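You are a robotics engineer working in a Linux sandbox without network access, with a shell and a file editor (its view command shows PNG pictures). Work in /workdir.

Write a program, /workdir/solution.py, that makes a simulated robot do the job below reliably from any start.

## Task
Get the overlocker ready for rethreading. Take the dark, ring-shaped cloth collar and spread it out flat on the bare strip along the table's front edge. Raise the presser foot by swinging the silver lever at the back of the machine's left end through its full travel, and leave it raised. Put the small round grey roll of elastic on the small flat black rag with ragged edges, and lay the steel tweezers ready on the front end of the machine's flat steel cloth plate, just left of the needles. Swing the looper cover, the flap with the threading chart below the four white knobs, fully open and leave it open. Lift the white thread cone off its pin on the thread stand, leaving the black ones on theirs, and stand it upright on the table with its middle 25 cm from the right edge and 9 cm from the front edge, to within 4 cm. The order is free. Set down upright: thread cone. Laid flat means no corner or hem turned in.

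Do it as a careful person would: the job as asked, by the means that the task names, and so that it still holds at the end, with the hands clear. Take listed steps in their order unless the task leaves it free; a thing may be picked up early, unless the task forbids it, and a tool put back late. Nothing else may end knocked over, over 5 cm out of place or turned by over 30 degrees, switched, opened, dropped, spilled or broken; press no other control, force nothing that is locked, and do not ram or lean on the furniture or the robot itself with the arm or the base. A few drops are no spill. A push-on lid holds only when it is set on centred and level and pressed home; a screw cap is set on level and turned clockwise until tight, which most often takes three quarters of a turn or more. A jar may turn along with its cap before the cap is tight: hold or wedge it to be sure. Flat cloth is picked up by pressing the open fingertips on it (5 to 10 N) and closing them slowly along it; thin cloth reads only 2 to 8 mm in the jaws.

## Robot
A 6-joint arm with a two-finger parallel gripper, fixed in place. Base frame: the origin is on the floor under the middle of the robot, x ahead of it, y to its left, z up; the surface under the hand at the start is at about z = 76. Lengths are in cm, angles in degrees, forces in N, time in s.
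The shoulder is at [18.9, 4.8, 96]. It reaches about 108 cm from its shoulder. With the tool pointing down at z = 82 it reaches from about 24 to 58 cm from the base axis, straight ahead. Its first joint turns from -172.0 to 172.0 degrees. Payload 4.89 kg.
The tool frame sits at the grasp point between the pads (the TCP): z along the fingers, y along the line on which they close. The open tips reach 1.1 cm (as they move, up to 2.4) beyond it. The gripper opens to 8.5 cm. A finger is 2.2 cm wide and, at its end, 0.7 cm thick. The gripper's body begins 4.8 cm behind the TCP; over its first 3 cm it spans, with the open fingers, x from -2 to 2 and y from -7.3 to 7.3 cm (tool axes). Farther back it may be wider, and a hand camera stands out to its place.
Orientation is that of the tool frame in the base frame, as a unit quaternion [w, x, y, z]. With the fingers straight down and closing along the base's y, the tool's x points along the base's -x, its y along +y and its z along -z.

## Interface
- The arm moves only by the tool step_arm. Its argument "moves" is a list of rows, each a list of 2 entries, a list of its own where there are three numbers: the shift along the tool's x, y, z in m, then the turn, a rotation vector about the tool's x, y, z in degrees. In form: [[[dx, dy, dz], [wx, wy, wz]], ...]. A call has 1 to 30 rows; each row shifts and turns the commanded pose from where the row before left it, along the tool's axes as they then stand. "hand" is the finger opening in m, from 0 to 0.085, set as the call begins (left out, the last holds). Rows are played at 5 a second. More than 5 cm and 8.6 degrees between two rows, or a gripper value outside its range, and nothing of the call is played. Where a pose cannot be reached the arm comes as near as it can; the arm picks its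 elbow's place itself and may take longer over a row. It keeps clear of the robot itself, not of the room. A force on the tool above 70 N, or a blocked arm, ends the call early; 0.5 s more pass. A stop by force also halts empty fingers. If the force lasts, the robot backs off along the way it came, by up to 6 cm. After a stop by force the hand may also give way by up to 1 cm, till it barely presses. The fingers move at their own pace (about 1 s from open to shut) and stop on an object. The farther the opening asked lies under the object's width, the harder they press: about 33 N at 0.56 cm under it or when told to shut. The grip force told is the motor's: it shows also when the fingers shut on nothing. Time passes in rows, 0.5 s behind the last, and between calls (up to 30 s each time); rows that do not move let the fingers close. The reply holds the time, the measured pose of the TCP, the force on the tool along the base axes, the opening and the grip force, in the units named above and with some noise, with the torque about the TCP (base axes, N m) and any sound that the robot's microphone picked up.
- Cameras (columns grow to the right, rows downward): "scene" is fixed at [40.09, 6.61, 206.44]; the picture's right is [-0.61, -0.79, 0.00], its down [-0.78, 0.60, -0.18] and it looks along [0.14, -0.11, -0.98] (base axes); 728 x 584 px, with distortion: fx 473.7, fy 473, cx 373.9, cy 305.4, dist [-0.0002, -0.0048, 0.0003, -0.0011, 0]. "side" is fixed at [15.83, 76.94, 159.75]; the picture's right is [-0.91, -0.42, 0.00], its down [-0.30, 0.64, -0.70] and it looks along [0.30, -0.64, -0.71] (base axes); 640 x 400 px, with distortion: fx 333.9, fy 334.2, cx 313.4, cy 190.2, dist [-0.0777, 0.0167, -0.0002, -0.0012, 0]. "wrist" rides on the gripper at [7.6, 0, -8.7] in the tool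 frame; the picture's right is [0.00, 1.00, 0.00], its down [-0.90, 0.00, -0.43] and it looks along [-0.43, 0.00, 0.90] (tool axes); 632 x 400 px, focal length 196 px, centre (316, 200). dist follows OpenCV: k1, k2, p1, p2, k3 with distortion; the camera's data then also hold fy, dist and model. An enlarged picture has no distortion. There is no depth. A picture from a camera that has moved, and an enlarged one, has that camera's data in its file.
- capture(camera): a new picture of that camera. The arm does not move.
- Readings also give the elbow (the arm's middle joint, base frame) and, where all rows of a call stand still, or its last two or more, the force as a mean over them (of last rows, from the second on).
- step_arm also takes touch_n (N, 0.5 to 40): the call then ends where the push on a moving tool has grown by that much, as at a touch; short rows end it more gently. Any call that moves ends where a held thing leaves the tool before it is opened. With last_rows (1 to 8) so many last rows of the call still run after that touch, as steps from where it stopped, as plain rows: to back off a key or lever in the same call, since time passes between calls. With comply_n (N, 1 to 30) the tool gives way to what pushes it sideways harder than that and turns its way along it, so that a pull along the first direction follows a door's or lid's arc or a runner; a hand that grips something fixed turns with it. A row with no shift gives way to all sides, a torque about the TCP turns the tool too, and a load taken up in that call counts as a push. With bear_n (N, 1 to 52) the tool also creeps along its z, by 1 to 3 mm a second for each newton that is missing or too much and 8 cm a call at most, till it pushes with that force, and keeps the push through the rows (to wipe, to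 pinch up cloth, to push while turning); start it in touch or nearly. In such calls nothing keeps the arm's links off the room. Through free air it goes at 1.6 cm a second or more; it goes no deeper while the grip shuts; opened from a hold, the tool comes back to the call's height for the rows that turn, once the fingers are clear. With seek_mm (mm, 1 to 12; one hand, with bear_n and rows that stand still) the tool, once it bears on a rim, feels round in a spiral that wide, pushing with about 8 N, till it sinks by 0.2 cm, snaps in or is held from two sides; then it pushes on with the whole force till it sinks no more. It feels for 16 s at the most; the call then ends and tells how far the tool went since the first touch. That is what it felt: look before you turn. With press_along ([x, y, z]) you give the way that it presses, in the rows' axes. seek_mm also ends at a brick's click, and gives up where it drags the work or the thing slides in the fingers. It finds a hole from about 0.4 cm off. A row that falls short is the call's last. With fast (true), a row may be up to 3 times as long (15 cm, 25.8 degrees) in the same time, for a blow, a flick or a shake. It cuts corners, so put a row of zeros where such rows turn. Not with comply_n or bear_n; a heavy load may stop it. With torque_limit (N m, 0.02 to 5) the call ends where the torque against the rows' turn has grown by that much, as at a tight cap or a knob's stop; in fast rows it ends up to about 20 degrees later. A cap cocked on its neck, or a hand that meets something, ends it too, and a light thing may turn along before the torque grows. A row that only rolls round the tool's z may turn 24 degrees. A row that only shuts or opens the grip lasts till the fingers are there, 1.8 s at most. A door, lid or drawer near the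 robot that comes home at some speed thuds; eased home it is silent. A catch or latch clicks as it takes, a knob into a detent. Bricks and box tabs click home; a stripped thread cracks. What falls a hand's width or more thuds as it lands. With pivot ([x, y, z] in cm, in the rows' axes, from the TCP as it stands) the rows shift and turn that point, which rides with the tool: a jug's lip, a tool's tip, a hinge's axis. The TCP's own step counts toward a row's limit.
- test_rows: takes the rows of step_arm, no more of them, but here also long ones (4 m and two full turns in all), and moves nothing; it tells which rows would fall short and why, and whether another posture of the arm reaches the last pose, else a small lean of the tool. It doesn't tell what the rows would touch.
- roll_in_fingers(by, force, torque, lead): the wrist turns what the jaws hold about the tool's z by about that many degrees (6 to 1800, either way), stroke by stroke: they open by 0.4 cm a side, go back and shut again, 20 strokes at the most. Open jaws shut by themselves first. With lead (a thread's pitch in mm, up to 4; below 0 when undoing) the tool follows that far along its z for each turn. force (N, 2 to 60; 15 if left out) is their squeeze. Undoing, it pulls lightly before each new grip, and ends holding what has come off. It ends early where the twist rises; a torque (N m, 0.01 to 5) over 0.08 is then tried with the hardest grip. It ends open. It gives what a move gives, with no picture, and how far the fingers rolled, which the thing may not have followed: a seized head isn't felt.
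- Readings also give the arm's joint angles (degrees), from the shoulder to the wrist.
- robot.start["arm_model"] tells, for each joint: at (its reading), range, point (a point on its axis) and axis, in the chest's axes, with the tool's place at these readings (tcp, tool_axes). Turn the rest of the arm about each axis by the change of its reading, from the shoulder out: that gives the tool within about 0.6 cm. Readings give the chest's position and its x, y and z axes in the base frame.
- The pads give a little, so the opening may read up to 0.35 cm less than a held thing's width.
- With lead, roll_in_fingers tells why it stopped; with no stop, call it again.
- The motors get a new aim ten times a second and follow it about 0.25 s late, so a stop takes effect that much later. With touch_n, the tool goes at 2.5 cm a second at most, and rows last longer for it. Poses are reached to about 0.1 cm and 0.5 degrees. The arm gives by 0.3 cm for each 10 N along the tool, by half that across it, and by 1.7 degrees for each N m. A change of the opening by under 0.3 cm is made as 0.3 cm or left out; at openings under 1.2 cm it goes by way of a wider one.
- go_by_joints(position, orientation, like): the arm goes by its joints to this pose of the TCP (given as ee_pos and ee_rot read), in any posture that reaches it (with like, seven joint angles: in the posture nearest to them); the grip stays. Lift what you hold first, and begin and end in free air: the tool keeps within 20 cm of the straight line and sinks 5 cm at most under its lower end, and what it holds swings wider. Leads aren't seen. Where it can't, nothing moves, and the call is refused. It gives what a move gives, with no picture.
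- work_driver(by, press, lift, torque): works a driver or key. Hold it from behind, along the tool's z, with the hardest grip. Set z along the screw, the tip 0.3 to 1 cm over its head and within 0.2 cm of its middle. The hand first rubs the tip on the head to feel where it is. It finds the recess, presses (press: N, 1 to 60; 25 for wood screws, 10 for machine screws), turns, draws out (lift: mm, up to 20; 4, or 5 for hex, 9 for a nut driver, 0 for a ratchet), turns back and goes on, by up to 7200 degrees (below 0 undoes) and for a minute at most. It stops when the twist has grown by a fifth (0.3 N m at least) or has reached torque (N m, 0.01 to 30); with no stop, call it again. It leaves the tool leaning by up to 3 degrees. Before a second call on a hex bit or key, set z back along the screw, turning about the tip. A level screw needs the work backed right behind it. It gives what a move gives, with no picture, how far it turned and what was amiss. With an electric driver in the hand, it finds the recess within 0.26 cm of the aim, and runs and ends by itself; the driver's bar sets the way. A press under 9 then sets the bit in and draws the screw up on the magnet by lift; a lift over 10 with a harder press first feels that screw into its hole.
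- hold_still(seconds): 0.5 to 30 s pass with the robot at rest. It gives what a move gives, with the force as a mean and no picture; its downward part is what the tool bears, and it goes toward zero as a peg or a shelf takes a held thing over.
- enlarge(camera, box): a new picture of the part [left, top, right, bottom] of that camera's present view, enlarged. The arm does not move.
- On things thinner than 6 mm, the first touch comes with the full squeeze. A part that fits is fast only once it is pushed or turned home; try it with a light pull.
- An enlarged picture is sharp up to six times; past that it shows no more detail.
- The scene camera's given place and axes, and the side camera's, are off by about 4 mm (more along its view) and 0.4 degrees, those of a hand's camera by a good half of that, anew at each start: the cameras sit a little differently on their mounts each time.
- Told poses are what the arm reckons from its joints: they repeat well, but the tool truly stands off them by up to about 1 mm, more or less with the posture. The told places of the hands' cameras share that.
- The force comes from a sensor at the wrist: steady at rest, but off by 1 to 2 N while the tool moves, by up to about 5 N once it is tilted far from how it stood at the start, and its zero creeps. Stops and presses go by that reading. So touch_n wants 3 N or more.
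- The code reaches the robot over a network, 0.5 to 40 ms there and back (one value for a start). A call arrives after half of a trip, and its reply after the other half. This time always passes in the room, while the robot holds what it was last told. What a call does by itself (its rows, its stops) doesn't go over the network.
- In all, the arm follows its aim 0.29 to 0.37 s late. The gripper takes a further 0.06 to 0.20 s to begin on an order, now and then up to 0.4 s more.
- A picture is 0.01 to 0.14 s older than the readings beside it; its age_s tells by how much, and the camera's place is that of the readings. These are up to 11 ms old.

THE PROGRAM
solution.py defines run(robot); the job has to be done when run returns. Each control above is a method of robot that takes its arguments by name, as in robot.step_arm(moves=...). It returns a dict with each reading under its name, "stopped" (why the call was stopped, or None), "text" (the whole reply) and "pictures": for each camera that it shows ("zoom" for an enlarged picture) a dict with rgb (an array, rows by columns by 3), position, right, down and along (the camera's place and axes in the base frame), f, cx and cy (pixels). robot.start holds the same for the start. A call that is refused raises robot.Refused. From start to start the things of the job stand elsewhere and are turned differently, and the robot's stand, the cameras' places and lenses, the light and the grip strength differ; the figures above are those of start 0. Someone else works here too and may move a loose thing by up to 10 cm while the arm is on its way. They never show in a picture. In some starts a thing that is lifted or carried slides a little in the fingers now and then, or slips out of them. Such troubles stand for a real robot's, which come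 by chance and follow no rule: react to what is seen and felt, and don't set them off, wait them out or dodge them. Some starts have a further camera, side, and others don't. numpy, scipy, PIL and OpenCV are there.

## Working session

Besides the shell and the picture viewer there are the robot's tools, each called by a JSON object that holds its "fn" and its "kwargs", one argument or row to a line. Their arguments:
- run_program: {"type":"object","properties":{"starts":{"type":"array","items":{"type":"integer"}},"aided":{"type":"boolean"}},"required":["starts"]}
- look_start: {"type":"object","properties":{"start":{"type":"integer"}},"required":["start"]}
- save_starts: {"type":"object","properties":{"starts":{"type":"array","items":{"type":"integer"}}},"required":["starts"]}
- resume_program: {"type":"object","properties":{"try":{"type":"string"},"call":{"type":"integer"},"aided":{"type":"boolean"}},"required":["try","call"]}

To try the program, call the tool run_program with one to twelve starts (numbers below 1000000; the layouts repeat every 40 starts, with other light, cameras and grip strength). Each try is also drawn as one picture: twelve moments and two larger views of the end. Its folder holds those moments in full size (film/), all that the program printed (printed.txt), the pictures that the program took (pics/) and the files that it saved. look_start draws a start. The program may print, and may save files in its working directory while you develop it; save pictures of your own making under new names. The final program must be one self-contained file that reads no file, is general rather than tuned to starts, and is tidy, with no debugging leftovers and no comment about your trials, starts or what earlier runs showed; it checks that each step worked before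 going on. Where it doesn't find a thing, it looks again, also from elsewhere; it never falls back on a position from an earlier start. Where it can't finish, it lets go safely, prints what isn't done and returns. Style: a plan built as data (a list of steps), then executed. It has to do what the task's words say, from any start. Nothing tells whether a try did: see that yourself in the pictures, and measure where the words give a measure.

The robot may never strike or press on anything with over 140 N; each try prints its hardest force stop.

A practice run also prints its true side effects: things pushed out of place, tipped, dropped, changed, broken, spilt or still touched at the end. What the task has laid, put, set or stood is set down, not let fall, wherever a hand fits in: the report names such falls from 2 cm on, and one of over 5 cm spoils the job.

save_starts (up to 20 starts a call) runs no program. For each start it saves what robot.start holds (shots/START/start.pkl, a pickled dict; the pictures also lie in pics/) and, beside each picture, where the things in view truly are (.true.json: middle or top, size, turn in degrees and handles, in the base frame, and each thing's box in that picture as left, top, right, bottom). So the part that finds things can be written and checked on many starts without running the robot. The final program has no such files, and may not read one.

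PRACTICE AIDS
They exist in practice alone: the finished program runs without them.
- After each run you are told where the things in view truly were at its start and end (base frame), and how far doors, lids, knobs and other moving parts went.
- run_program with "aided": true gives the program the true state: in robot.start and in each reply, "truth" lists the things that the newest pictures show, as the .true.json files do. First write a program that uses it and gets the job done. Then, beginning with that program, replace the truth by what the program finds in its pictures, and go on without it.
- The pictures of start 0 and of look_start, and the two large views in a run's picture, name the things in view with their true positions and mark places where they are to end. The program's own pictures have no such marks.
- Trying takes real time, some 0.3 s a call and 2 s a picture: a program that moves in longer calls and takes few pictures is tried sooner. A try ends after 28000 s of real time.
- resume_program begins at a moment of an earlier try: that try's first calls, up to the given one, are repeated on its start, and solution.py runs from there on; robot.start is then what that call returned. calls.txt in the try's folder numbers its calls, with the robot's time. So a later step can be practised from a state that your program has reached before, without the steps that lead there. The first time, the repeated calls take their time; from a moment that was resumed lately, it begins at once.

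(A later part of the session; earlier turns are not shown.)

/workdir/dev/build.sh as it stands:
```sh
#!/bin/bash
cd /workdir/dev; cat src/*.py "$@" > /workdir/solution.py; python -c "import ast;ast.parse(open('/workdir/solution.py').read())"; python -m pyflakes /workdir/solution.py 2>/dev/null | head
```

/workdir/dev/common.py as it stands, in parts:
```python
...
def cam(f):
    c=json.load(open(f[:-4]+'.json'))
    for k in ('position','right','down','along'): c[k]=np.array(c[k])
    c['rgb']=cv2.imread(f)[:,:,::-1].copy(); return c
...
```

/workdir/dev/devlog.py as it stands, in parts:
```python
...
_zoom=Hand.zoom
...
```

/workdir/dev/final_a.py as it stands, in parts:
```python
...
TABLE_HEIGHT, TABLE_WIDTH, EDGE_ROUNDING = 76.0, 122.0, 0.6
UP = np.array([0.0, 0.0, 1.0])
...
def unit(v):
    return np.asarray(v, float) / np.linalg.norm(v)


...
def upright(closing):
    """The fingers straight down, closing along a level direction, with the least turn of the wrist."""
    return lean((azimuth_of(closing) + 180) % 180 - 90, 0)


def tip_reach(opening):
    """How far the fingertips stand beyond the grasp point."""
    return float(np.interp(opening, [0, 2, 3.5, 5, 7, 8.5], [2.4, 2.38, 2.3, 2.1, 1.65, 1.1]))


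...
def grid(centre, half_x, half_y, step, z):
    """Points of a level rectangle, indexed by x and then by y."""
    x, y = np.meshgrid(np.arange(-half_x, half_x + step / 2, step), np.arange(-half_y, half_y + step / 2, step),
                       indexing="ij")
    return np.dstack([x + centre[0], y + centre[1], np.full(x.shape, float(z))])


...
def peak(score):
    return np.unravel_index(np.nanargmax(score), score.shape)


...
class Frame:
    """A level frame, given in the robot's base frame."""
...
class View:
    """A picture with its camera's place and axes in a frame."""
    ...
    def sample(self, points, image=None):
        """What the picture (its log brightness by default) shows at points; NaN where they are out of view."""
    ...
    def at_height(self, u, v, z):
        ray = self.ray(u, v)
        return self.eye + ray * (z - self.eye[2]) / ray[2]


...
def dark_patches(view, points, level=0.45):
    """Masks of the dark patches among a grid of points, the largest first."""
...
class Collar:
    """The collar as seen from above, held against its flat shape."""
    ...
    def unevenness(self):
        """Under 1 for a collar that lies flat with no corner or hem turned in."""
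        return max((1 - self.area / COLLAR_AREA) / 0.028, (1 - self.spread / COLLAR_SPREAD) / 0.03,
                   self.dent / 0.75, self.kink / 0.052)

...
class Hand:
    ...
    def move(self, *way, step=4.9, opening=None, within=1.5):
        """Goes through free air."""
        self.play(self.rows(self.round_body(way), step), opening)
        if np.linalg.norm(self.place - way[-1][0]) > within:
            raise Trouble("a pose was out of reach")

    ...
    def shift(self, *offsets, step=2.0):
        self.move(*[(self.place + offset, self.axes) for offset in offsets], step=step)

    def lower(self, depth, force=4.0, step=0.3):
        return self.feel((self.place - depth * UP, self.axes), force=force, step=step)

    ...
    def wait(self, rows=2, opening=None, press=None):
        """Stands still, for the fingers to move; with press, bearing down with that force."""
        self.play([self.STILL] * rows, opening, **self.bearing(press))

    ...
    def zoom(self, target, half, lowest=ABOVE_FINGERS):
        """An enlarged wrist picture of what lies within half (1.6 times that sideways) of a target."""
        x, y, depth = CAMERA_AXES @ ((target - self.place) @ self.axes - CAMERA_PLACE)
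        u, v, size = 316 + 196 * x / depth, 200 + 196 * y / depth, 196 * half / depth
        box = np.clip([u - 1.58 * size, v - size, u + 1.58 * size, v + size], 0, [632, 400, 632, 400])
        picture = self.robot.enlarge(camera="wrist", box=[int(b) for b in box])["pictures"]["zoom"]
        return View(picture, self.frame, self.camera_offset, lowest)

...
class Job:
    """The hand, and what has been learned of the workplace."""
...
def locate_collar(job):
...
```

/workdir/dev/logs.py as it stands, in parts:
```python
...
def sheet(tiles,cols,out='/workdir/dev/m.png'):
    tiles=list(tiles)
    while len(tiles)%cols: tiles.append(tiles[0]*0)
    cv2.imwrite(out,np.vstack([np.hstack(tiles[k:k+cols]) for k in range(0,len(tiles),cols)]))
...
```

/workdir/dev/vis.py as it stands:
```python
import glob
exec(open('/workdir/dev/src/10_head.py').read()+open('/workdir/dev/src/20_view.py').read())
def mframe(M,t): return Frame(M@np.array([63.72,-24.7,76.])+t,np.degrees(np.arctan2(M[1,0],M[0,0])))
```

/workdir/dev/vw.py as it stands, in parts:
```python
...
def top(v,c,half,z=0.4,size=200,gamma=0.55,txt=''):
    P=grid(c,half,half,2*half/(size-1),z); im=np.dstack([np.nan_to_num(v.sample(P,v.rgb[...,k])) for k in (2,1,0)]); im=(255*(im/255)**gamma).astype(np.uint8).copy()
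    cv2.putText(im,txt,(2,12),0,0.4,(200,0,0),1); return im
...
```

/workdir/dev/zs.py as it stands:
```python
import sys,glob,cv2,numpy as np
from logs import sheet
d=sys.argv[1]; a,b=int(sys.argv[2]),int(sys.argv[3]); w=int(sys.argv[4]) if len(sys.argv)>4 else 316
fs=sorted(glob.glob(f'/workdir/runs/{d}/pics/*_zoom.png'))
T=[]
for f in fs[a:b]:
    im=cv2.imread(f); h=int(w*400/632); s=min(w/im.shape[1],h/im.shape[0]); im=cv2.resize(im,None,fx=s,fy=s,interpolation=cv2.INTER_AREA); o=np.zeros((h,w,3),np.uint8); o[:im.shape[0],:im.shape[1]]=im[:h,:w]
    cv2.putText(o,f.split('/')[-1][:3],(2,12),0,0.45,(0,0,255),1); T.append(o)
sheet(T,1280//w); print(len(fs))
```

```bash
cd /workdir/dev && cat > seqcollar.py <<'E'
from vw import *
from common import cam
import sys
from multiprocessing import Pool
d=sys.argv[1]; a,b,st=map(int,sys.argv[2:5])
fs=sorted(glob.glob(f'/workdir/runs/{d}/pics/*_zoom.png'),key=lambda f:int(f.split('/')[-1].split('_')[0]))
print(len(fs))
def one(f):
    c=cam(f)
    if c['along'][2]>-0.8: return None
    v=View(c,Frame(TABLE_HEIGHT*UP)); ctr=v.at_height(v.rgb.shape[1]/2,v.rgb.shape[0]/2,0.4)
    P=grid(ctr,14,17,0.1,0.4); P[P[...,0]<24]=np.nan if False else P[P[...,0]<24]
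    ms=[m for m in dark_patches(v,P) if 25<m.sum()*0.01<160 and P[m].mean(0)[1]>0 and P[m].mean(0)[0]>23]
    if not ms: return None
    C=Collar(ms[0],P); return top(v,C.middle,12,size=160,gamma=0.45,txt='%s a%.0f s%.0f U%.1f'%(f.split('/')[-1].split('_')[0],C.area,C.spread,C.unevenness()))
with Pool(8) as p: T=[t for t in p.map(one,fs[a:b:st]) if t is not None]
sheet(T,8)
E
python seqcollar.py 066_start753 7 66 1
```

```text
358
```

View /workdir/dev/m.png

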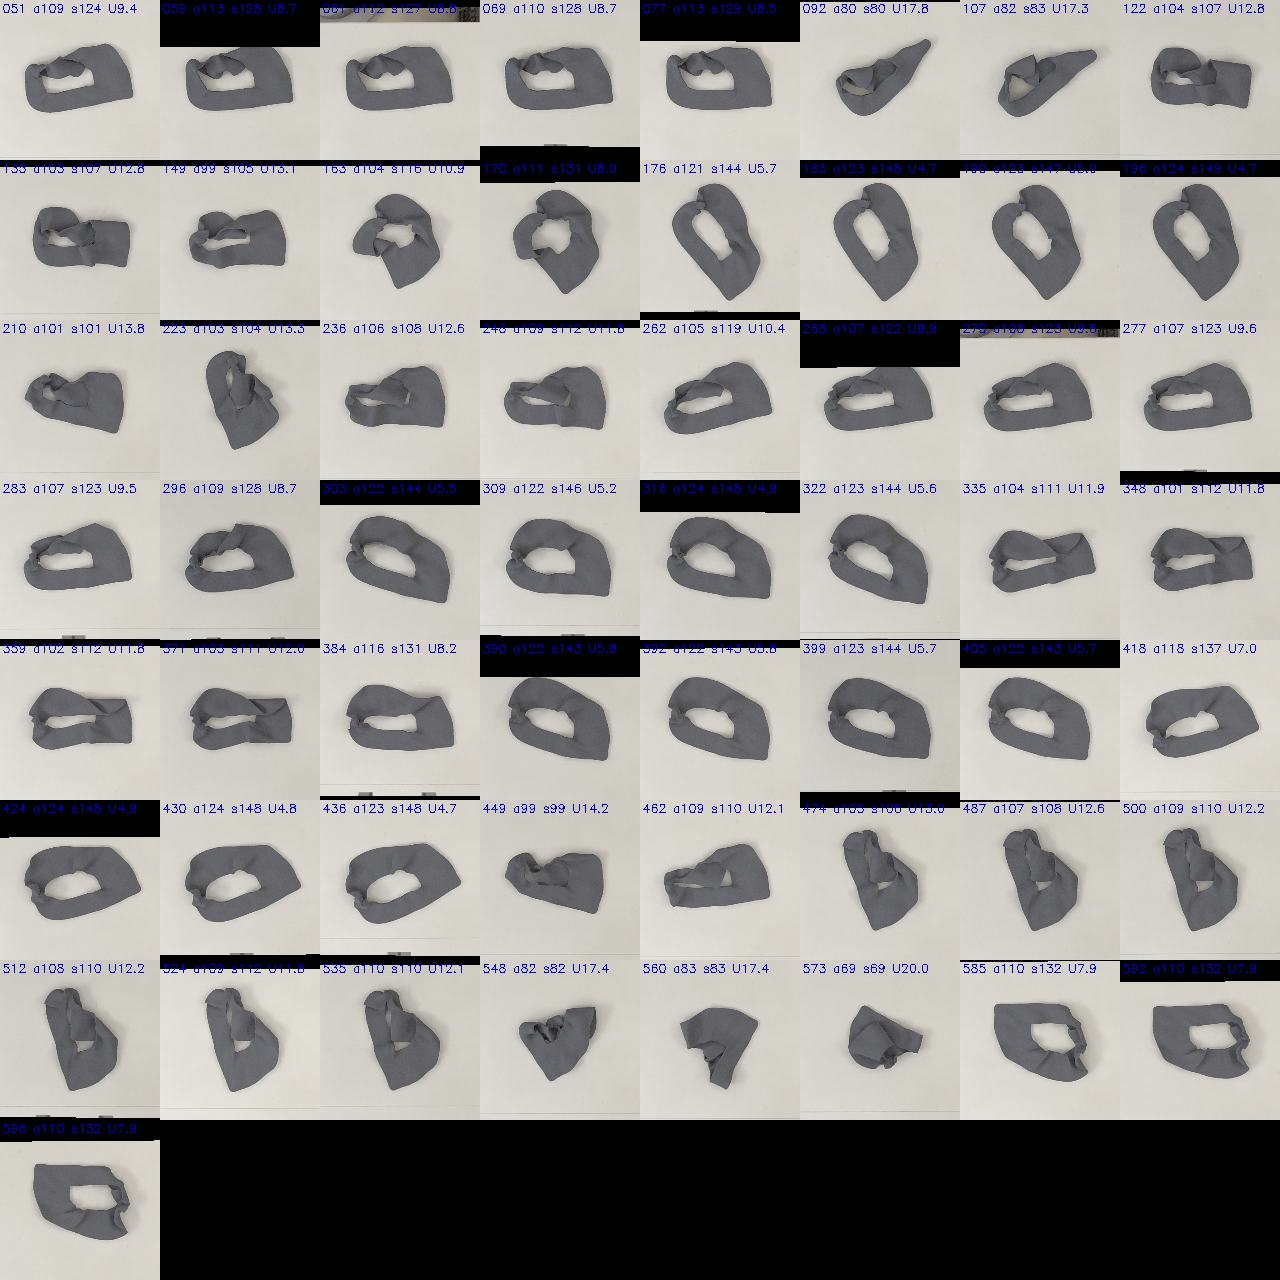

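```bash
cd /workdir/dev && python seqcollar.py 066_start753 66 358 6 && cp m.png m1.png && cat > big2.py <<'E'
from vw import *
from common import cam
import sys
d=sys.argv[1]; T=[]
for n in sys.argv[2:]:
    f=glob.glob(f'/workdir/runs/{d}/pics/{int(n):03d}_zoom.png')[0]
    c=cam(f); v=View(c,Frame(TABLE_HEIGHT*UP)); ctr=v.at_height(v.rgb.shape[1]/2,v.rgb.shape[0]/2,0.4)
    P=grid(ctr,14,17,0.1,0.4)
    ms=[m for m in dark_patches(v,P) if 25<m.sum()*0.01<160 and P[m].mean(0)[1]>0 and P[m].mean(0)[0]>23]
    C=Collar(ms[0],P); T.append(top(v,C.middle,10,size=420,gamma=0.4,txt='%s a%.0f s%.0f U%.1f'%(n,C.area,C.spread,C.unevenness())))
sheet(T,3)
E
python big2.py 066_start753 51 149 163 183 316 430
```

```text
358
```

View /workdir/dev/m1.png

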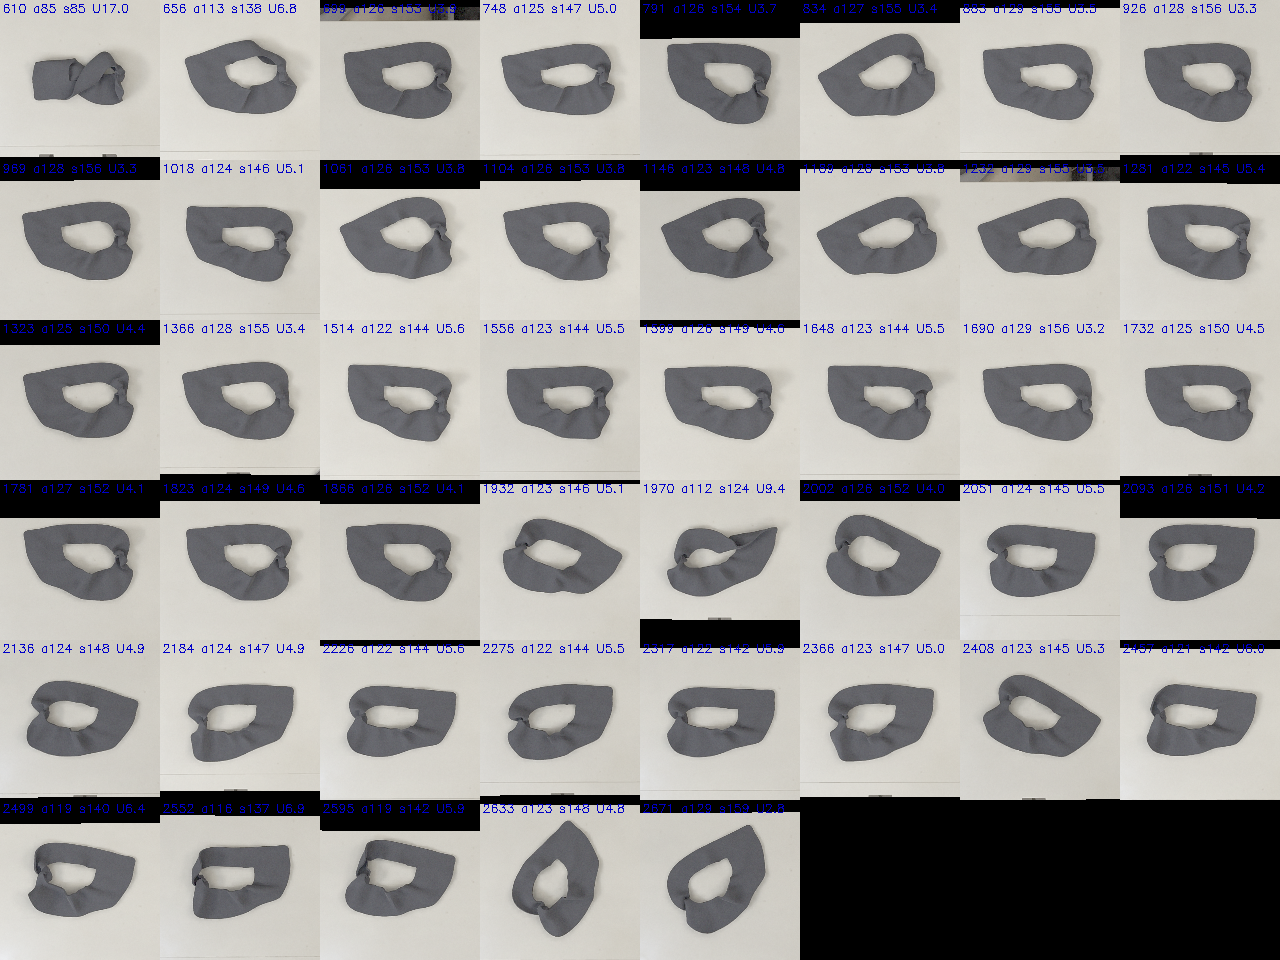

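View /workdir/dev/m.png

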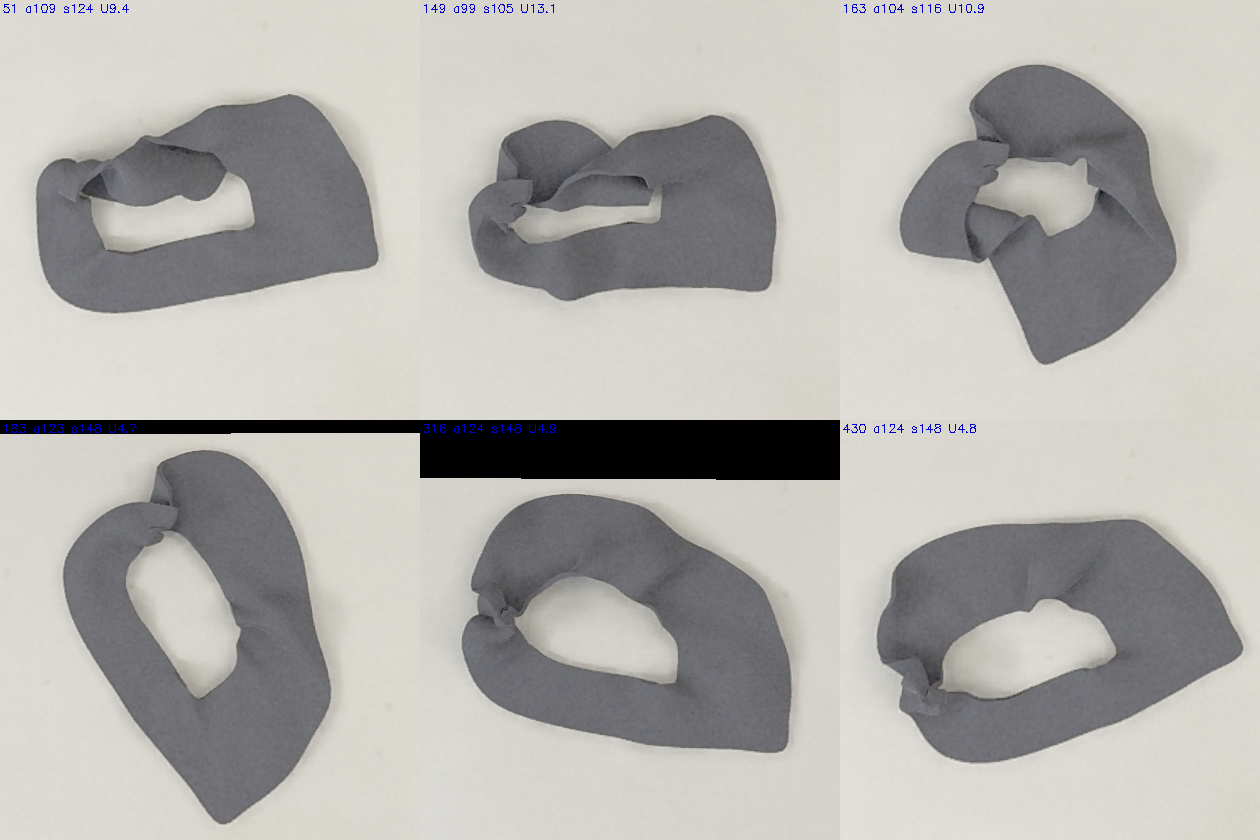

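```bash
cd /workdir/dev && python - <<'E'
import glob
d='/workdir/runs/066_start753'
fs=sorted(glob.glob(d+'/pics/*_zoom.png'),key=lambda f:int(f.split('/')[-1].split('_')[0]))
en=[l.split() for l in open(d+'/calls.txt') if 'enlarge' in l]
print([(f.split('/')[-1][:3],e[0],e[1]) for f,e in list(zip(fs,en))[:26]])
E
cat > h20.py <<'E'


def stretch(hand, point, along, start, press):
    axes = upright(along)
    at = point - tip_reach(start) * axes[:, 2]
    hand.move((at + 6 * UP, axes), (at + 2 * UP, axes), opening=start)
    hand.lower(3)
    hand.wait(3, press=press)
    for opening in np.arange(start + 1.0, 8.6, 1.0):
        hand.wait(3, opening, press)
    hand.shift(4 * UP)


def knot_of(job, collar):
    spot = collar.middle
    view = job.hand.zoom(spot, 13)
    points = grid(spot, 13, 16, 0.1, 0.4)
    mask = [m for m in dark_patches(view, points) if 25 < m.sum() * 0.01 < 160][0]
    tone = np.nan_to_num(view.sample(points))
    inner = ndimage.binary_erosion(mask, iterations=4)
    rough = ndimage.gaussian_filter(ndimage.gaussian_gradient_magnitude(tone, 1.2) * inner, 8)
    return points[peak(rough)] * [1, 1, 0], rough.max()


def run(robot):
    job = Job(robot); hand = job.hand
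    hand.frame = Frame([63.72, -14.7, 76], 0); job.table = Frame([-41.7, -45.3, 0], 0)
    collar = locate_collar(job)
    for start, press in ((2.5, 8), (2.5, 15), (1.0, 15), (3.5, 25)):
        knot, r = knot_of(job, collar)
        i = np.linalg.norm(collar.rim - knot, axis=1).argmin()
        normal = unit(knot - collar.origin)
        print('area %.0f spread %.0f U %.1f' % (collar.area, collar.spread, collar.unevenness()), knot, r, collar.flaw_place, normal, collar.flaw_normal)
        stretch(hand, knot, np.cross(UP, normal), start, press)
        collar = locate_collar(job)
    print('area %.0f spread %.0f U %.1f' % (collar.area, collar.spread, collar.unevenness()))
E
./build.sh devlog.py h20.py; python zs.py 066_start751 -9 -1 424
```

```text
[('004', '4', '3.5'), ('008', '7', '8.3'), ('010', '9', '9.3'), ('012', '11', '10.9'), ('015', '13', '13.3'), ('017', '15', '15.2'), ('019', '17', '17.4'), ('032', '27', '32.6'), ('036', '30', '37.2'), ('051', '42', '60.2'), ('059', '48', '70.9'), ('061', '50', '72.5'), ('069', '56', '83.8'), ('077', '62', '94.9'), ('092', '74', '117.8'), ('107', '86', '139.6'), ('122', '98', '162.6'), ('135', '109', '181.6'), ('149', '121', '204.5'), ('163', '133', '227.1'), ('170', '139', '237.5'), ('176', '145', '247.9'), ('183', '151', '256.6'), ('190', '157', '265.3'), ('196', '163', '273.8'), ('210', '175', '296.3')]
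32
```

View /workdir/dev/m.png

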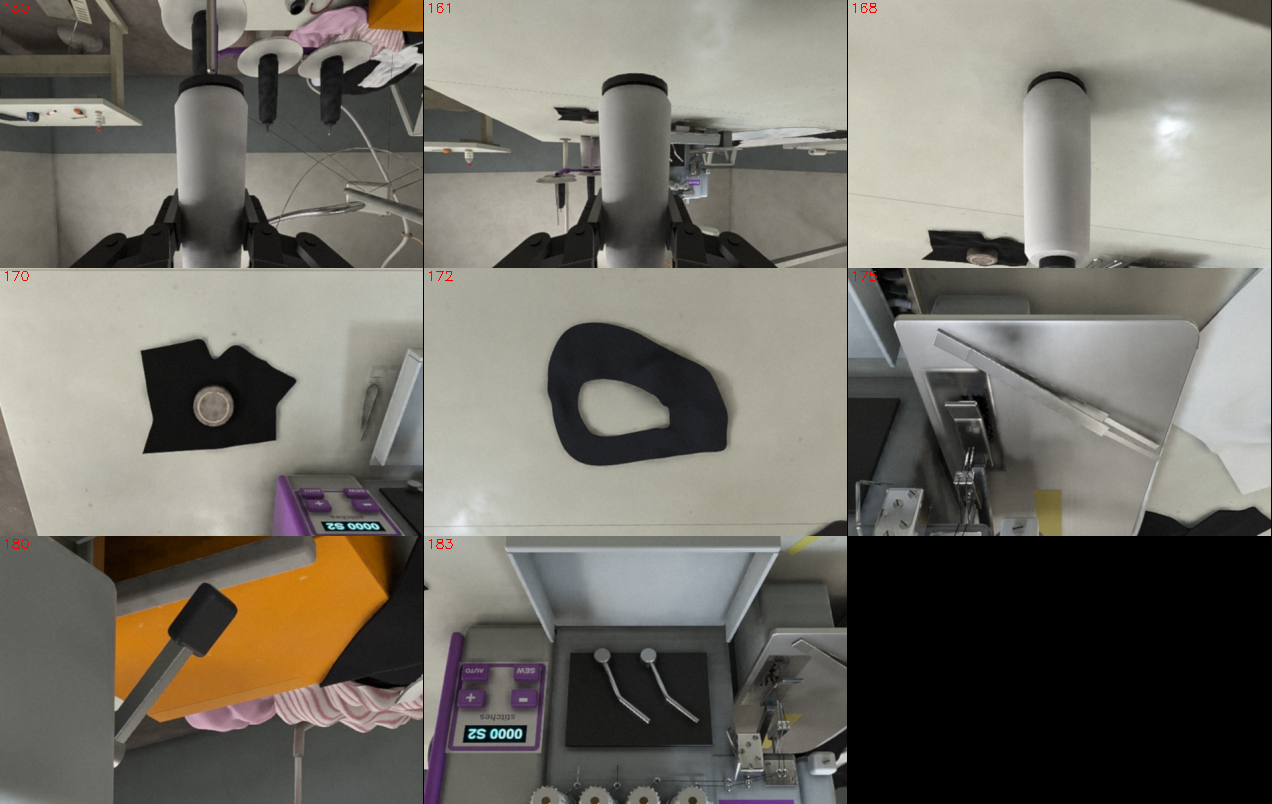

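{"fn": "resume_program", "kwargs": {
  "try": "066_start753",
  "call": 151
}}

```text
start 753: the program crashed; ended at 325 s after 40 calls; force stops 0; side effects: none; picture: runs/067_start753/film.png
truly, at the start (base frame, cm): collar middle [63.3, 8.1, 80.2], its own corners [[61.8, 10.7, 76.1], [60.1, 3.6, 77.1], [66.8, 3.4, 82.6], [68.8, 12.5, 76.3]], 67% lying open; sewing table front top [35.5, 1.0, 76.0], turned -90.0 degrees; foot lifter lever middle [83.0, 4.8, 95.0], turned to -0.0 degrees (shut 0.0, open 40.0); elastic roll middle [49.8, -18.9, 76.6], turned -177.0 degrees; rag middle [60.3, -37.3, 76.2], its own corners [[58.2, -28.6, 76.1], [55.4, -43.9, 76.2], [66.0, -44.8, 76.1], [64.4, -30.1, 76.1]], 100% lying open; tweezers middle [57.2, -17.4, 76.4], turned -82.0 degrees; cloth plate top [66.0, 3.0, 82.5], turned -90.0 degrees; looper cover middle [66.7, -13.3, 84.5], turned to -0.0 degrees (shut 0.0, open 80.0); part-used thread cone middle [78.2, -47.4, 98.4], turned -30.0 degrees; lamp head middle [65.2, -2.2, 108.6], turned to 0.0 degrees (shut -50.0, open 50.0); foot pressure screw middle [75.8, -1.0, 100.6], turned to 0.0 degrees (shut -180.0, open 180.0); left needle tension knob middle [65.8, -9.9, 93.7], turned to 0.0 degrees (shut -120.0, open 120.0); lamp neck middle [74.7, -13.2, 105.2], turned to 0.0 degrees (shut -25.0, open 70.0); right needle tension knob middle [65.8, -13.1, 93.7], turned to 0.0 degrees (shut -120.0, open 120.0); needle bar middle [69.1, -1.6, 87.6], slid to 0.0 (shut 0.0, open 2.0); upper looper tension knob middle [65.8, -16.3, 93.7], turned to 0.0 degrees (shut -120.0, open 120.0)
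truly, at the end (base frame, cm): collar middle [35.1, 38.7, 76.3], its own corners [[36.9, 45.9, 76.5], [27.7, 39.4, 76.1], [33.4, 31.6, 76.1], [45.0, 41.7, 76.1]], 100% lying open; sewing table front top [35.5, 1.0, 76.0], turned -90.0 degrees; foot lifter lever middle [83.0, 4.8, 95.0], turned to -0.0 degrees (shut 0.0, open 40.0); elastic roll middle [60.4, -37.2, 76.7], turned -177.0 degrees; rag middle [60.3, -37.7, 76.1], its own corners [[58.2, -29.0, 76.1], [55.3, -44.3, 76.1], [66.0, -45.3, 76.1], [64.4, -30.6, 76.1]], 100% lying open; tweezers middle [57.2, -17.4, 76.4], turned -82.0 degrees; cloth plate top [66.0, 3.0, 82.5], turned -90.0 degrees; looper cover middle [66.7, -13.3, 84.5], turned to -0.0 degrees (shut 0.0, open 80.0); part-used thread cone middle [78.2, -47.4, 98.4], turned -30.0 degrees; shirt front piece middle [66.5, 28.0, 76.3], its own corners [[54.1, 39.9, 76.3], [57.5, 16.8, 76.3], [83.1, 21.8, 76.1], [72.7, 37.2, 76.5]], 100% lying open
truly, parts that move: foot lifter lever turns from 0 (shut) to 40 (open) degrees: -0 at the start, -0 to -0 on the way, -0 at the end; looper cover turns from 0 (shut) to 80 (open) degrees: -0 at the start, -0 to -0 on the way, -0 at the end; lamp head turns from -50 (shut) to 50 (open) degrees: 0 at the start, 0 to 0 on the way, 0 at the end; foot pressure screw turns from -180 (shut) to 180 (open) degrees: 0 at the start, 0 to 0 on the way, 0 at the end; left needle tension knob turns from -120 (shut) to 120 (open) degrees: 0 at the start, 0 to 0 on the way, 0 at the end; lamp neck turns from -25 (shut) to 70 (open) degrees: 0 at the start, 0 to 0 on the way, 0 at the end; right needle tension knob turns from -120 (shut) to 120 (open) degrees: 0 at the start, 0 to 0 on the way, 0 at the end; needle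 bar slides from 0 (shut) to 20 (open) mm: 0 at the start, 0 to 0 on the way, 0 at the end
area 123 spread 148 U 4.8 [-34.45  53.5    0.  ] 0.04687476 [-29.96  48.4    0.  ] [-1.   -0.04  0.  ] [ 0.23 -0.97 -0.  ]
area 127 spread 154 U 3.6 [-33.3   50.27   0.  ] 0.039555144 [-35.94  56.97   0.  ] [-0.69 -0.73  0.  ] [-0.82  0.58 -0.  ]
area 128 spread 157 U 3.1 [-33.24  50.28   0.  ] 0.041090243 [-34.94  50.82   0.  ] [-0.77 -0.64  0.  ] [-0.77 -0.63  0.  ]
Traceback (most recent call last):
  File "solution.py", line 1546, in run
    stretch(hand, knot, np.cross(UP, normal), start, press)
    ~~~~~~~^^^^^^^^^^^^^^^^^^^^^^^^^^^^^^^^^^^^^^^^^^^^^^^^
  File "solution.py", line 1523, in stretch
    hand.shift(4 * UP)
    ~~~~~~~~~~^^^^^^^^
  File "solution.py", line 675, in shift
    self.move(*[(self.place + offset, self.axes) for offset in offsets], step=step)
    ~~~~~~~~~^^^^^^^^^^^^^^^^^^^^^^^^^^^^^^^^^^^^^^^^^^^^^^^^^^^^^^^^^^^^^^^^^^^^^^
  File "solution.py", line 666, in move
    self.play(self.rows(self.round_body(way), step), opening)
    ~~~~~~~~~^^^^^^^^^^^^^^^^^^^^^^^^^^^^^^^^^^^^^^^^^^^^^^^^
  File "solution.py", line 1504, in _p
    try: return _play(self,rows,opening,**o)
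                ~~~~~^^^^^^^^^^^^^^^^^^^^^^^
  File "solution.py", line 661, in play
    raise (Knock if "passed its limit" in reason or "blocked" in reason else Trouble)(reason)
<run_path>.Trouble: stopped in row 2: the held thing left the tool; the commanded pose is now the measured one
```

```bash
cd /workdir/dev && cut -c1-170 ../runs/067_start753/log.txt | head -48; cat > big3.py <<'E'
from vw import *
from common import cam
import sys
T=[]
for d in sys.argv[3:]:
  fs=sorted(glob.glob(f'/workdir/runs/{d}/pics/*_zoom.png'),key=lambda f:int(f.split('/')[-1].split('_')[0]))
  for f in fs[::int(sys.argv[2])]:
    c=cam(f); v=View(c,Frame(TABLE_HEIGHT*UP)); ctr=v.at_height(v.rgb.shape[1]/2,v.rgb.shape[0]/2,0.4)
    P=grid(ctr,14,17,0.1,0.4)
    ms=[m for m in dark_patches(v,P) if 25<m.sum()*0.01<160 and P[m].mean(0)[1]>0 and P[m].mean(0)[0]>23]
    if not ms: continue
    C=Collar(ms[0],P); T.append(top(v,C.middle,10,size=int(sys.argv[1]),gamma=0.4,txt='%s a%.0f s%.0f U%.1f'%(f.split('/')[-1][:3],C.area,C.spread,C.unevenness())))
sheet(T,1280//int(sys.argv[1]))
E
python big3.py 420 2 067_start753
```

```text
      play 1 None  [-26.76  47.75  25.92] F [0.6, -0.1, -0.2] op 0.0 t 257.6 
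    find_collar #1 area 123.0 spread 147.8 fit 64 dent 1.56 kink 0.094 U 4.85 mid [-28.55  55.2    0.  ] cut False
      play 6 2.5  [-34.48  53.41   4.35] F [1.4, -0.3, 0.2] op 2.49 t 259.9 
      play 10 None {'touch_n': 4.0} [-34.34  53.47   2.68] F [1.2, -0.3, 1.8] op 2.49 t 262.0 stopped in row 8: the force on the tool changed by as much as was aske
      play 3 None {'bear_n': 8} [-34.35  53.47   2.63] F [0.0, -0.5, 7.6] op 2.52 t 263.2 
      play 3 3.5 {'bear_n': 8} [-34.36  53.46   2.49] F [0.0, -0.6, 7.8] op 3.51 t 264.9 
      play 3 4.5 {'bear_n': 8} [-34.33  53.47   2.35] F [0.3, -1.1, 7.4] op 4.55 t 266.6 
      play 3 5.5 {'bear_n': 8} [-34.39  53.43   2.16] F [-0.7, -1.1, 6.9] op 5.6 t 268.0 
      play 3 6.5 {'bear_n': 8} [-34.38  53.48   1.92] F [1.0, 0.0, 7.5] op 6.55 t 269.7 
      play 3 7.5 {'bear_n': 8} [-34.36  53.41   1.59] F [0.7, -0.4, 6.6] op 7.63 t 271.4 
      play 3 8.5 {'bear_n': 8} [-34.36  53.46   1.25] F [-0.2, -1.0, 7.7] op 8.55 t 272.9 
      play 2 None  [-34.41  53.42   4.96] F [0.3, 0.2, -0.6] op 8.53 t 273.9 
      play 5 None  [-27.02  55.28  25.89] F [0.9, -0.7, -0.5] op 8.53 t 275.6 
    find_collar #3 area 126.6 spread 154.2 fit 71 dent 0.88 kink 0.116 U 3.62 mid [-28.8   54.97   0.  ] cut False
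      play 7 2.5  [-33.25  50.2    4.41] F [1.3, 0.5, 0.2] op 2.52 t 278.3 
      play 10 None {'touch_n': 4.0} [-33.26  50.2    2.72] F [0.6, -1.3, 1.3] op 2.52 t 280.4 stopped in row 8: the force on the tool changed by as much as was aske
      play 3 None {'bear_n': 15} [-33.29  50.25   2.59] F [-2.2, -2.1, 14.0] op 2.61 t 281.6 
      play 3 3.5 {'bear_n': 15} [-33.28  50.29   2.48] F [-0.6, -0.1, 14.3] op 3.6 t 283.3 
      play 3 4.5 {'bear_n': 15} [-33.23  50.27   2.27] F [2.1, -2.2, 13.7] op 4.64 t 289.4 
      play 3 5.5 {'bear_n': 15} [-33.23  50.23   1.93] F [1.4, -0.4, 12.1] op 5.77 t 291.5 
      play 3 6.5 {'bear_n': 15} [-33.28  50.25   1.71] F [2.0, -1.0, 5.6] op 6.64 t 297.6 
      play 3 7.5 {'bear_n': 15} [-33.26  50.23   1.5 ] F [1.1, -0.1, 3.0] op 7.68 t 303.6 
      play 3 8.5 {'bear_n': 15} [-33.2   50.29   1.17] F [-0.1, -0.8, 18.2] op 8.64 t 305.1 
      play 2 None  [-33.3   50.24   4.48] F [1.0, 0.1, -0.1] op 8.53 t 306.2 
      play 6 None  [-27.35  55.01  25.9 ] F [1.1, 0.1, -0.9] op 8.53 t 308.1 
    find_collar #5 area 128.0 spread 157.5 fit 75 dent 0.63 kink 0.161 U 3.09 mid [-28.54  54.68   0.  ] cut False
      play 6 1.0  [-33.33  50.34   4.44] F [0.7, -0.2, -0.2] op 0.99 t 310.5 
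      play 10 None {'touch_n': 4.0} [-33.33  50.33   2.96] F [0.4, -0.6, 2.0] op 0.99 t 312.5 stopped in row 7: the force on the tool changed by as much as was aske
      play 3 None {'bear_n': 15} [-33.3   50.37   2.8 ] F [-0.7, -1.8, 14.3] op 0.99 t 313.8 
      play 3 2.0 {'bear_n': 15} [-33.28  50.41   2.61] F [-1.8, -1.1, 14.4] op 2.09 t 315.2 
      play 3 3.0 {'bear_n': 15} [-33.23  50.4    2.48] F [0.4, -1.3, 15.9] op 3.16 t 316.7 
      play 3 4.0 {'bear_n': 15} [-33.18  50.39   2.19] F [0.6, -0.7, 13.6] op 4.21 t 318.2 
      play 3 5.0 {'bear_n': 15} [-33.18  50.34   1.95] F [1.4, -0.2, 12.8] op 5.19 t 319.6 
      play 3 6.0 {'bear_n': 15} [-33.22  50.41   1.55] F [1.5, -0.3, 10.3] op 6.32 t 321.1 
      play 3 7.0 {'bear_n': 15} [-33.24  50.4    1.17] F [0.8, -0.5, 9.3] op 7.31 t 322.6 
      play 3 8.0 {'bear_n': 15} [-33.25  50.38   0.76] F [1.2, -0.9, 8.9] op 8.35 t 324.0 
      play 2 None  [-33.3   50.34   4.43] F [1.1, -0.8, -1.1] op 7.89 t 325.0 stopped in row 2: the held thing left the tool; the commanded pose is 
```

View /workdir/dev/m.png

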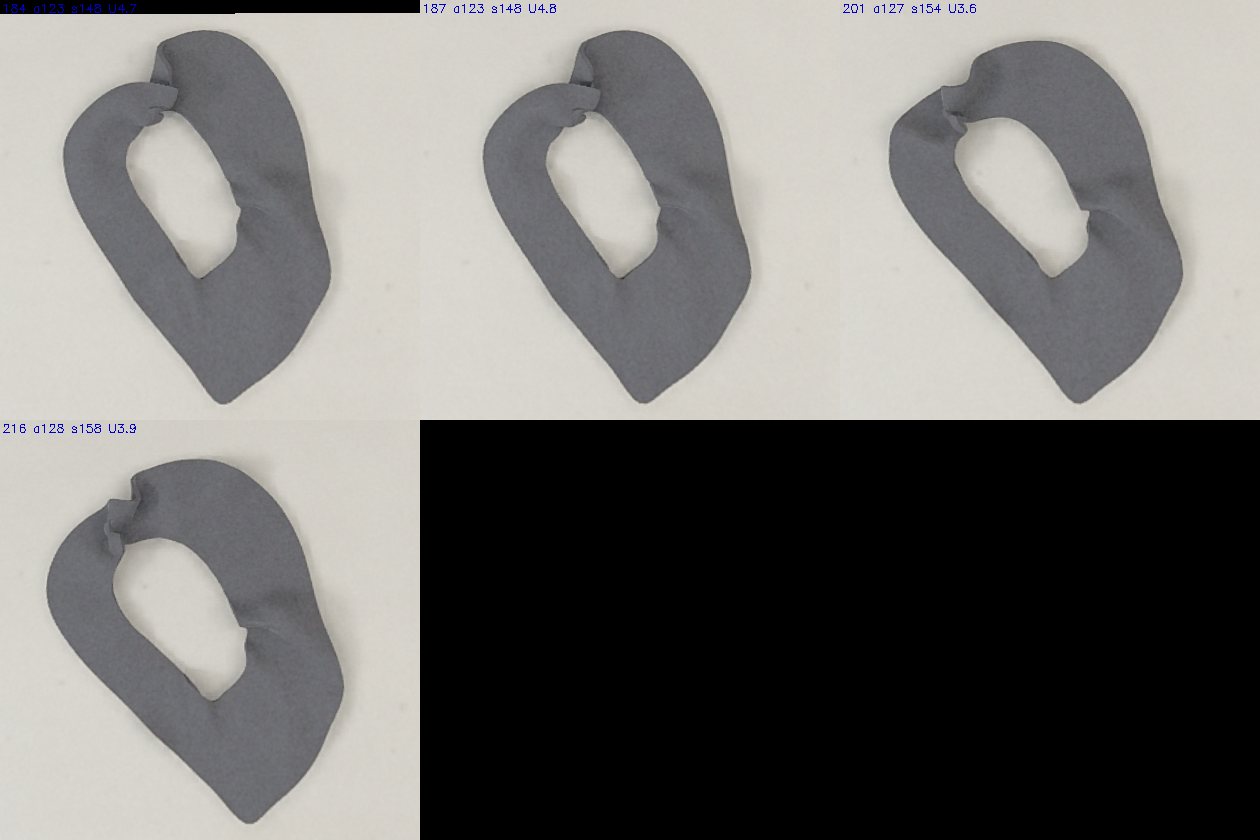

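```bash
cd /workdir/dev && cat > h21.py <<'E'


def stretch(hand, point, along, start, press, end=8.5):
    axes = upright(along)
    at = point - tip_reach(start) * axes[:, 2]
    hand.move((at + 6 * UP, axes), (at + 2 * UP, axes), opening=start)
    hand.lower(3)
    hand.wait(2, press=press)
    for opening in np.linspace(start, end, 4)[1:]:
        hand.wait(3, opening, press)
    hand.wait(3)
    try:
        hand.shift(1 * UP)
        hand.wait(3, start)
        hand.shift(4 * UP)
    except Trouble as t:
        print(t); hand.shift(4 * UP)


def knot_of(job, collar):
    spot = collar.middle
    view = job.hand.zoom(spot, 13)
    points = grid(spot, 13, 16, 0.1, 0.4)
    mask = [m for m in dark_patches(view, points) if 25 < m.sum() * 0.01 < 160][0]
    tone = np.nan_to_num(view.sample(points))
    inner = ndimage.binary_erosion(mask, iterations=4)
    rough = ndimage.gaussian_filter(ndimage.gaussian_gradient_magnitude(tone, 1.2) * inner, 8)
    hole = ndimage.binary_fill_holes(mask) & ~mask
    return points[peak(rough)] * [1, 1, 0], rough.max(), points[hole] * [1, 1, 0]


def run(robot):
    job = Job(robot); hand = job.hand
    hand.frame = Frame([63.72, -14.7, 76], 0); job.table = Frame([-41.7, -45.3, 0], 0)
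    collar = locate_collar(job)
    for kind in ('hole', 'across', 'hard', 'hole2'):
        knot, r, hole = knot_of(job, collar)
        mid = hole.mean(0); long = np.linalg.svd(hole - mid, full_matrices=False)[2][0]
        normal = unit(knot - mid)
        print(kind, 'area %.0f spread %.0f U %.1f' % (collar.area, collar.spread, collar.unevenness()), knot, r)
        if kind == 'hole': stretch(hand, mid, np.cross(UP, normal), 0, 6)
        if kind == 'hole2': stretch(hand, mid, normal, 0, 6)
        if kind == 'across': stretch(hand, knot, normal, 0, 12, 4.5)
        if kind == 'hard': stretch(hand, knot, np.cross(UP, normal), 2.5, 30)
        collar = locate_collar(job)
    print('area %.0f spread %.0f U %.1f' % (collar.area, collar.spread, collar.unevenness()))
    knot_of(job, collar)
E
./build.sh devlog.py h21.py
```

```text
(no output)
```

{"fn": "resume_program", "kwargs": {
  "try": "066_start753",
  "call": 151
}}

```text
start 753: the program crashed; ended at 327 s after 45 calls; force stops 0; side effects: none; picture: runs/068_start753/film.png
truly, at the start (base frame, cm): collar middle [63.3, 8.1, 80.2], its own corners [[61.8, 10.7, 76.1], [60.1, 3.6, 77.1], [66.8, 3.4, 82.6], [68.8, 12.5, 76.3]], 67% lying open; sewing table front top [35.5, 1.0, 76.0], turned -90.0 degrees; foot lifter lever middle [83.0, 4.8, 95.0], turned to -0.0 degrees (shut 0.0, open 40.0); elastic roll middle [49.8, -18.9, 76.6], turned -177.0 degrees; rag middle [60.3, -37.3, 76.2], its own corners [[58.2, -28.6, 76.1], [55.4, -43.9, 76.2], [66.0, -44.8, 76.1], [64.4, -30.1, 76.1]], 100% lying open; tweezers middle [57.2, -17.4, 76.4], turned -82.0 degrees; cloth plate top [66.0, 3.0, 82.5], turned -90.0 degrees; looper cover middle [66.7, -13.3, 84.5], turned to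 -0.0 degrees (shut 0.0, open 80.0); part-used thread cone middle [78.2, -47.4, 98.4], turned -30.0 degrees; lamp head middle [65.2, -2.2, 108.6], turned to 0.0 degrees (shut -50.0, open 50.0); foot pressure screw middle [75.8, -1.0, 100.6], turned to 0.0 degrees (shut -180.0, open 180.0); left needle tension knob middle [65.8, -9.9, 93.7], turned to 0.0 degrees (shut -120.0, open 120.0); lamp neck middle [74.7, -13.2, 105.2], turned to 0.0 degrees (shut -25.0, open 70.0); right needle tension knob middle [65.8, -13.1, 93.7], turned to 0.0 degrees (shut -120.0, open 120.0); needle bar middle [69.1, -1.6, 87.6], slid to 0.0 (shut 0.0, open 2.0); upper looper tension knob middle [65.8, -16.3, 93.7], turned to 0.0 degrees (shut -120.0, open 120.0)
truly, at the end (base frame, cm): collar middle [48.3, 41.8, 77.8], its own corners [[44.9, 39.3, 77.5], [45.6, 39.3, 78.9], [51.1, 39.1, 77.0], [45.5, 43.2, 76.1]], 44% lying open; sewing table front top [35.5, 1.0, 76.0], turned -90.0 degrees; foot lifter lever middle [83.0, 4.8, 95.0], turned to -0.0 degrees (shut 0.0, open 40.0); elastic roll middle [60.4, -37.2, 76.7], turned -177.0 degrees; rag middle [60.3, -37.7, 76.1], its own corners [[58.2, -29.0, 76.1], [55.3, -44.3, 76.1], [66.0, -45.3, 76.1], [64.4, -30.6, 76.1]], 100% lying open; tweezers middle [57.2, -17.4, 76.4], turned -82.0 degrees; cloth plate top [66.0, 3.0, 82.5], turned -90.0 degrees; looper cover middle [66.7, -13.3, 84.5], turned to -0.0 degrees (shut 0.0, open 80.0); part-used thread cone middle [78.2, -47.4, 98.4], turned -30.0 degrees; shirt front piece middle [66.1, 28.7, 76.4], its own corners [[54.3, 40.9, 76.3], [56.7, 17.9, 76.3], [82.4, 21.8, 76.1], [72.6, 37.6, 76.5]], 100% lying open; half-sewn raglan front middle [82.1, 50.9, 76.3], its own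 corners [[52.0, 70.6, 73.4], [55.0, 40.7, 77.3], [113.1, 28.2, 76.5], [107.2, 60.2, 76.1]], 98% lying open
truly, parts that move: foot lifter lever turns from 0 (shut) to 40 (open) degrees: -0 at the start, -0 to -0 on the way, -0 at the end; looper cover turns from 0 (shut) to 80 (open) degrees: -0 at the start, -0 to -0 on the way, -0 at the end; lamp head turns from -50 (shut) to 50 (open) degrees: 0 at the start, 0 to 0 on the way, 0 at the end; foot pressure screw turns from -180 (shut) to 180 (open) degrees: 0 at the start, 0 to 0 on the way, 0 at the end; left needle tension knob turns from -120 (shut) to 120 (open) degrees: 0 at the start, 0 to 0 on the way, 0 at the end; lamp neck turns from -25 (shut) to 70 (open) degrees: 0 at the start, 0 to 0 on the way, 0 at the end; right needle tension knob turns from -120 (shut) to 120 (open) degrees: 0 at the start, 0 to 0 on the way, 0 at the end; needle bar slides from 0 (shut) to 20 (open) mm: 0 at the start, 0 to 0 on the way, 0 at the end
hole area 123 spread 148 U 4.8 [-34.56  53.47   0.  ] 0.047948096
across area 98 spread 117 U 10.8 [-33.44  54.74   0.  ] 0.05929103
hard area 29 spread 29 U 28.3 [-9.4  56.23  0.  ] 0.06180105
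stopped in row 2: the held thing left the tool; the commanded pose is now the measured one
Traceback (most recent call last):
  File "solution.py", line 1549, in run
    knot, r, hole = knot_of(job, collar)
                    ~~~~~~~^^^^^^^^^^^^^
  File "solution.py", line 1536, in knot_of
    mask = [m for m in dark_patches(view, points) if 25 < m.sum() * 0.01 < 160][0]
           ~~~~~~~~~~~~~~~~~~~~~~~~~~~~~~~~~~~~~~~~~~~~~~~~~~~~~~~~~~~~~~~~~~~~^^^
IndexError: list index out of range
```

```bash
cd /workdir/dev; python big3.py 400 2 068_start753; grep -E 'bear_n' ../runs/068_start753/log.txt | cut -c1-120
```

```text
      play 2 None {'bear_n': 6} [-29.3   54.05   2.39] F [0.1, -0.6, 6.0] op 0.0 t 263.0 
      play 3 2.8333333333333335 {'bear_n': 6} [-29.3   54.03   2.36] F [0.1, -1.5, 6.0] op 2.81 t 264.9 
      play 3 5.666666666666667 {'bear_n': 6} [-29.29  54.03   1.96] F [-1.2, -0.9, 7.1] op 5.77 t 266.8 
      play 3 8.5 {'bear_n': 6} [-29.3   54.04   1.07] F [0.7, -0.8, 0.7] op 8.53 t 268.4 
      play 2 None {'bear_n': 12} [-33.41  54.84   2.81] F [0.0, -1.5, 9.0] op 0.0 t 283.2 
      play 3 1.5 {'bear_n': 12} [-33.4   54.85   2.78] F [1.5, -0.4, 10.1] op 1.57 t 284.9 
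      play 3 3.0 {'bear_n': 12} [-33.39  54.82   2.34] F [0.0, -1.4, 10.9] op 3.16 t 287.6 
      play 3 4.5 {'bear_n': 12} [-33.38  54.83   2.19] F [0.8, -0.1, 10.5] op 4.67 t 289.1 
      play 2 None {'bear_n': 30} [-9.39 56.18  2.54] F [-3.4, -2.1, 24.2] op 2.55 t 304.5 
      play 3 4.5 {'bear_n': 30} [-9.34 56.22  1.23] F [-0.3, -0.7, 14.6] op 5.08 t 306.9 
      play 3 6.5 {'bear_n': 30} [-9.38 56.14  0.85] F [0.6, 0.3, 6.5] op 7.08 t 312.9 
      play 3 8.5 {'bear_n': 30} [-9.32 56.25 -0.04] F [1.5, 0.6, 18.8] op 8.79 t 314.4 
```

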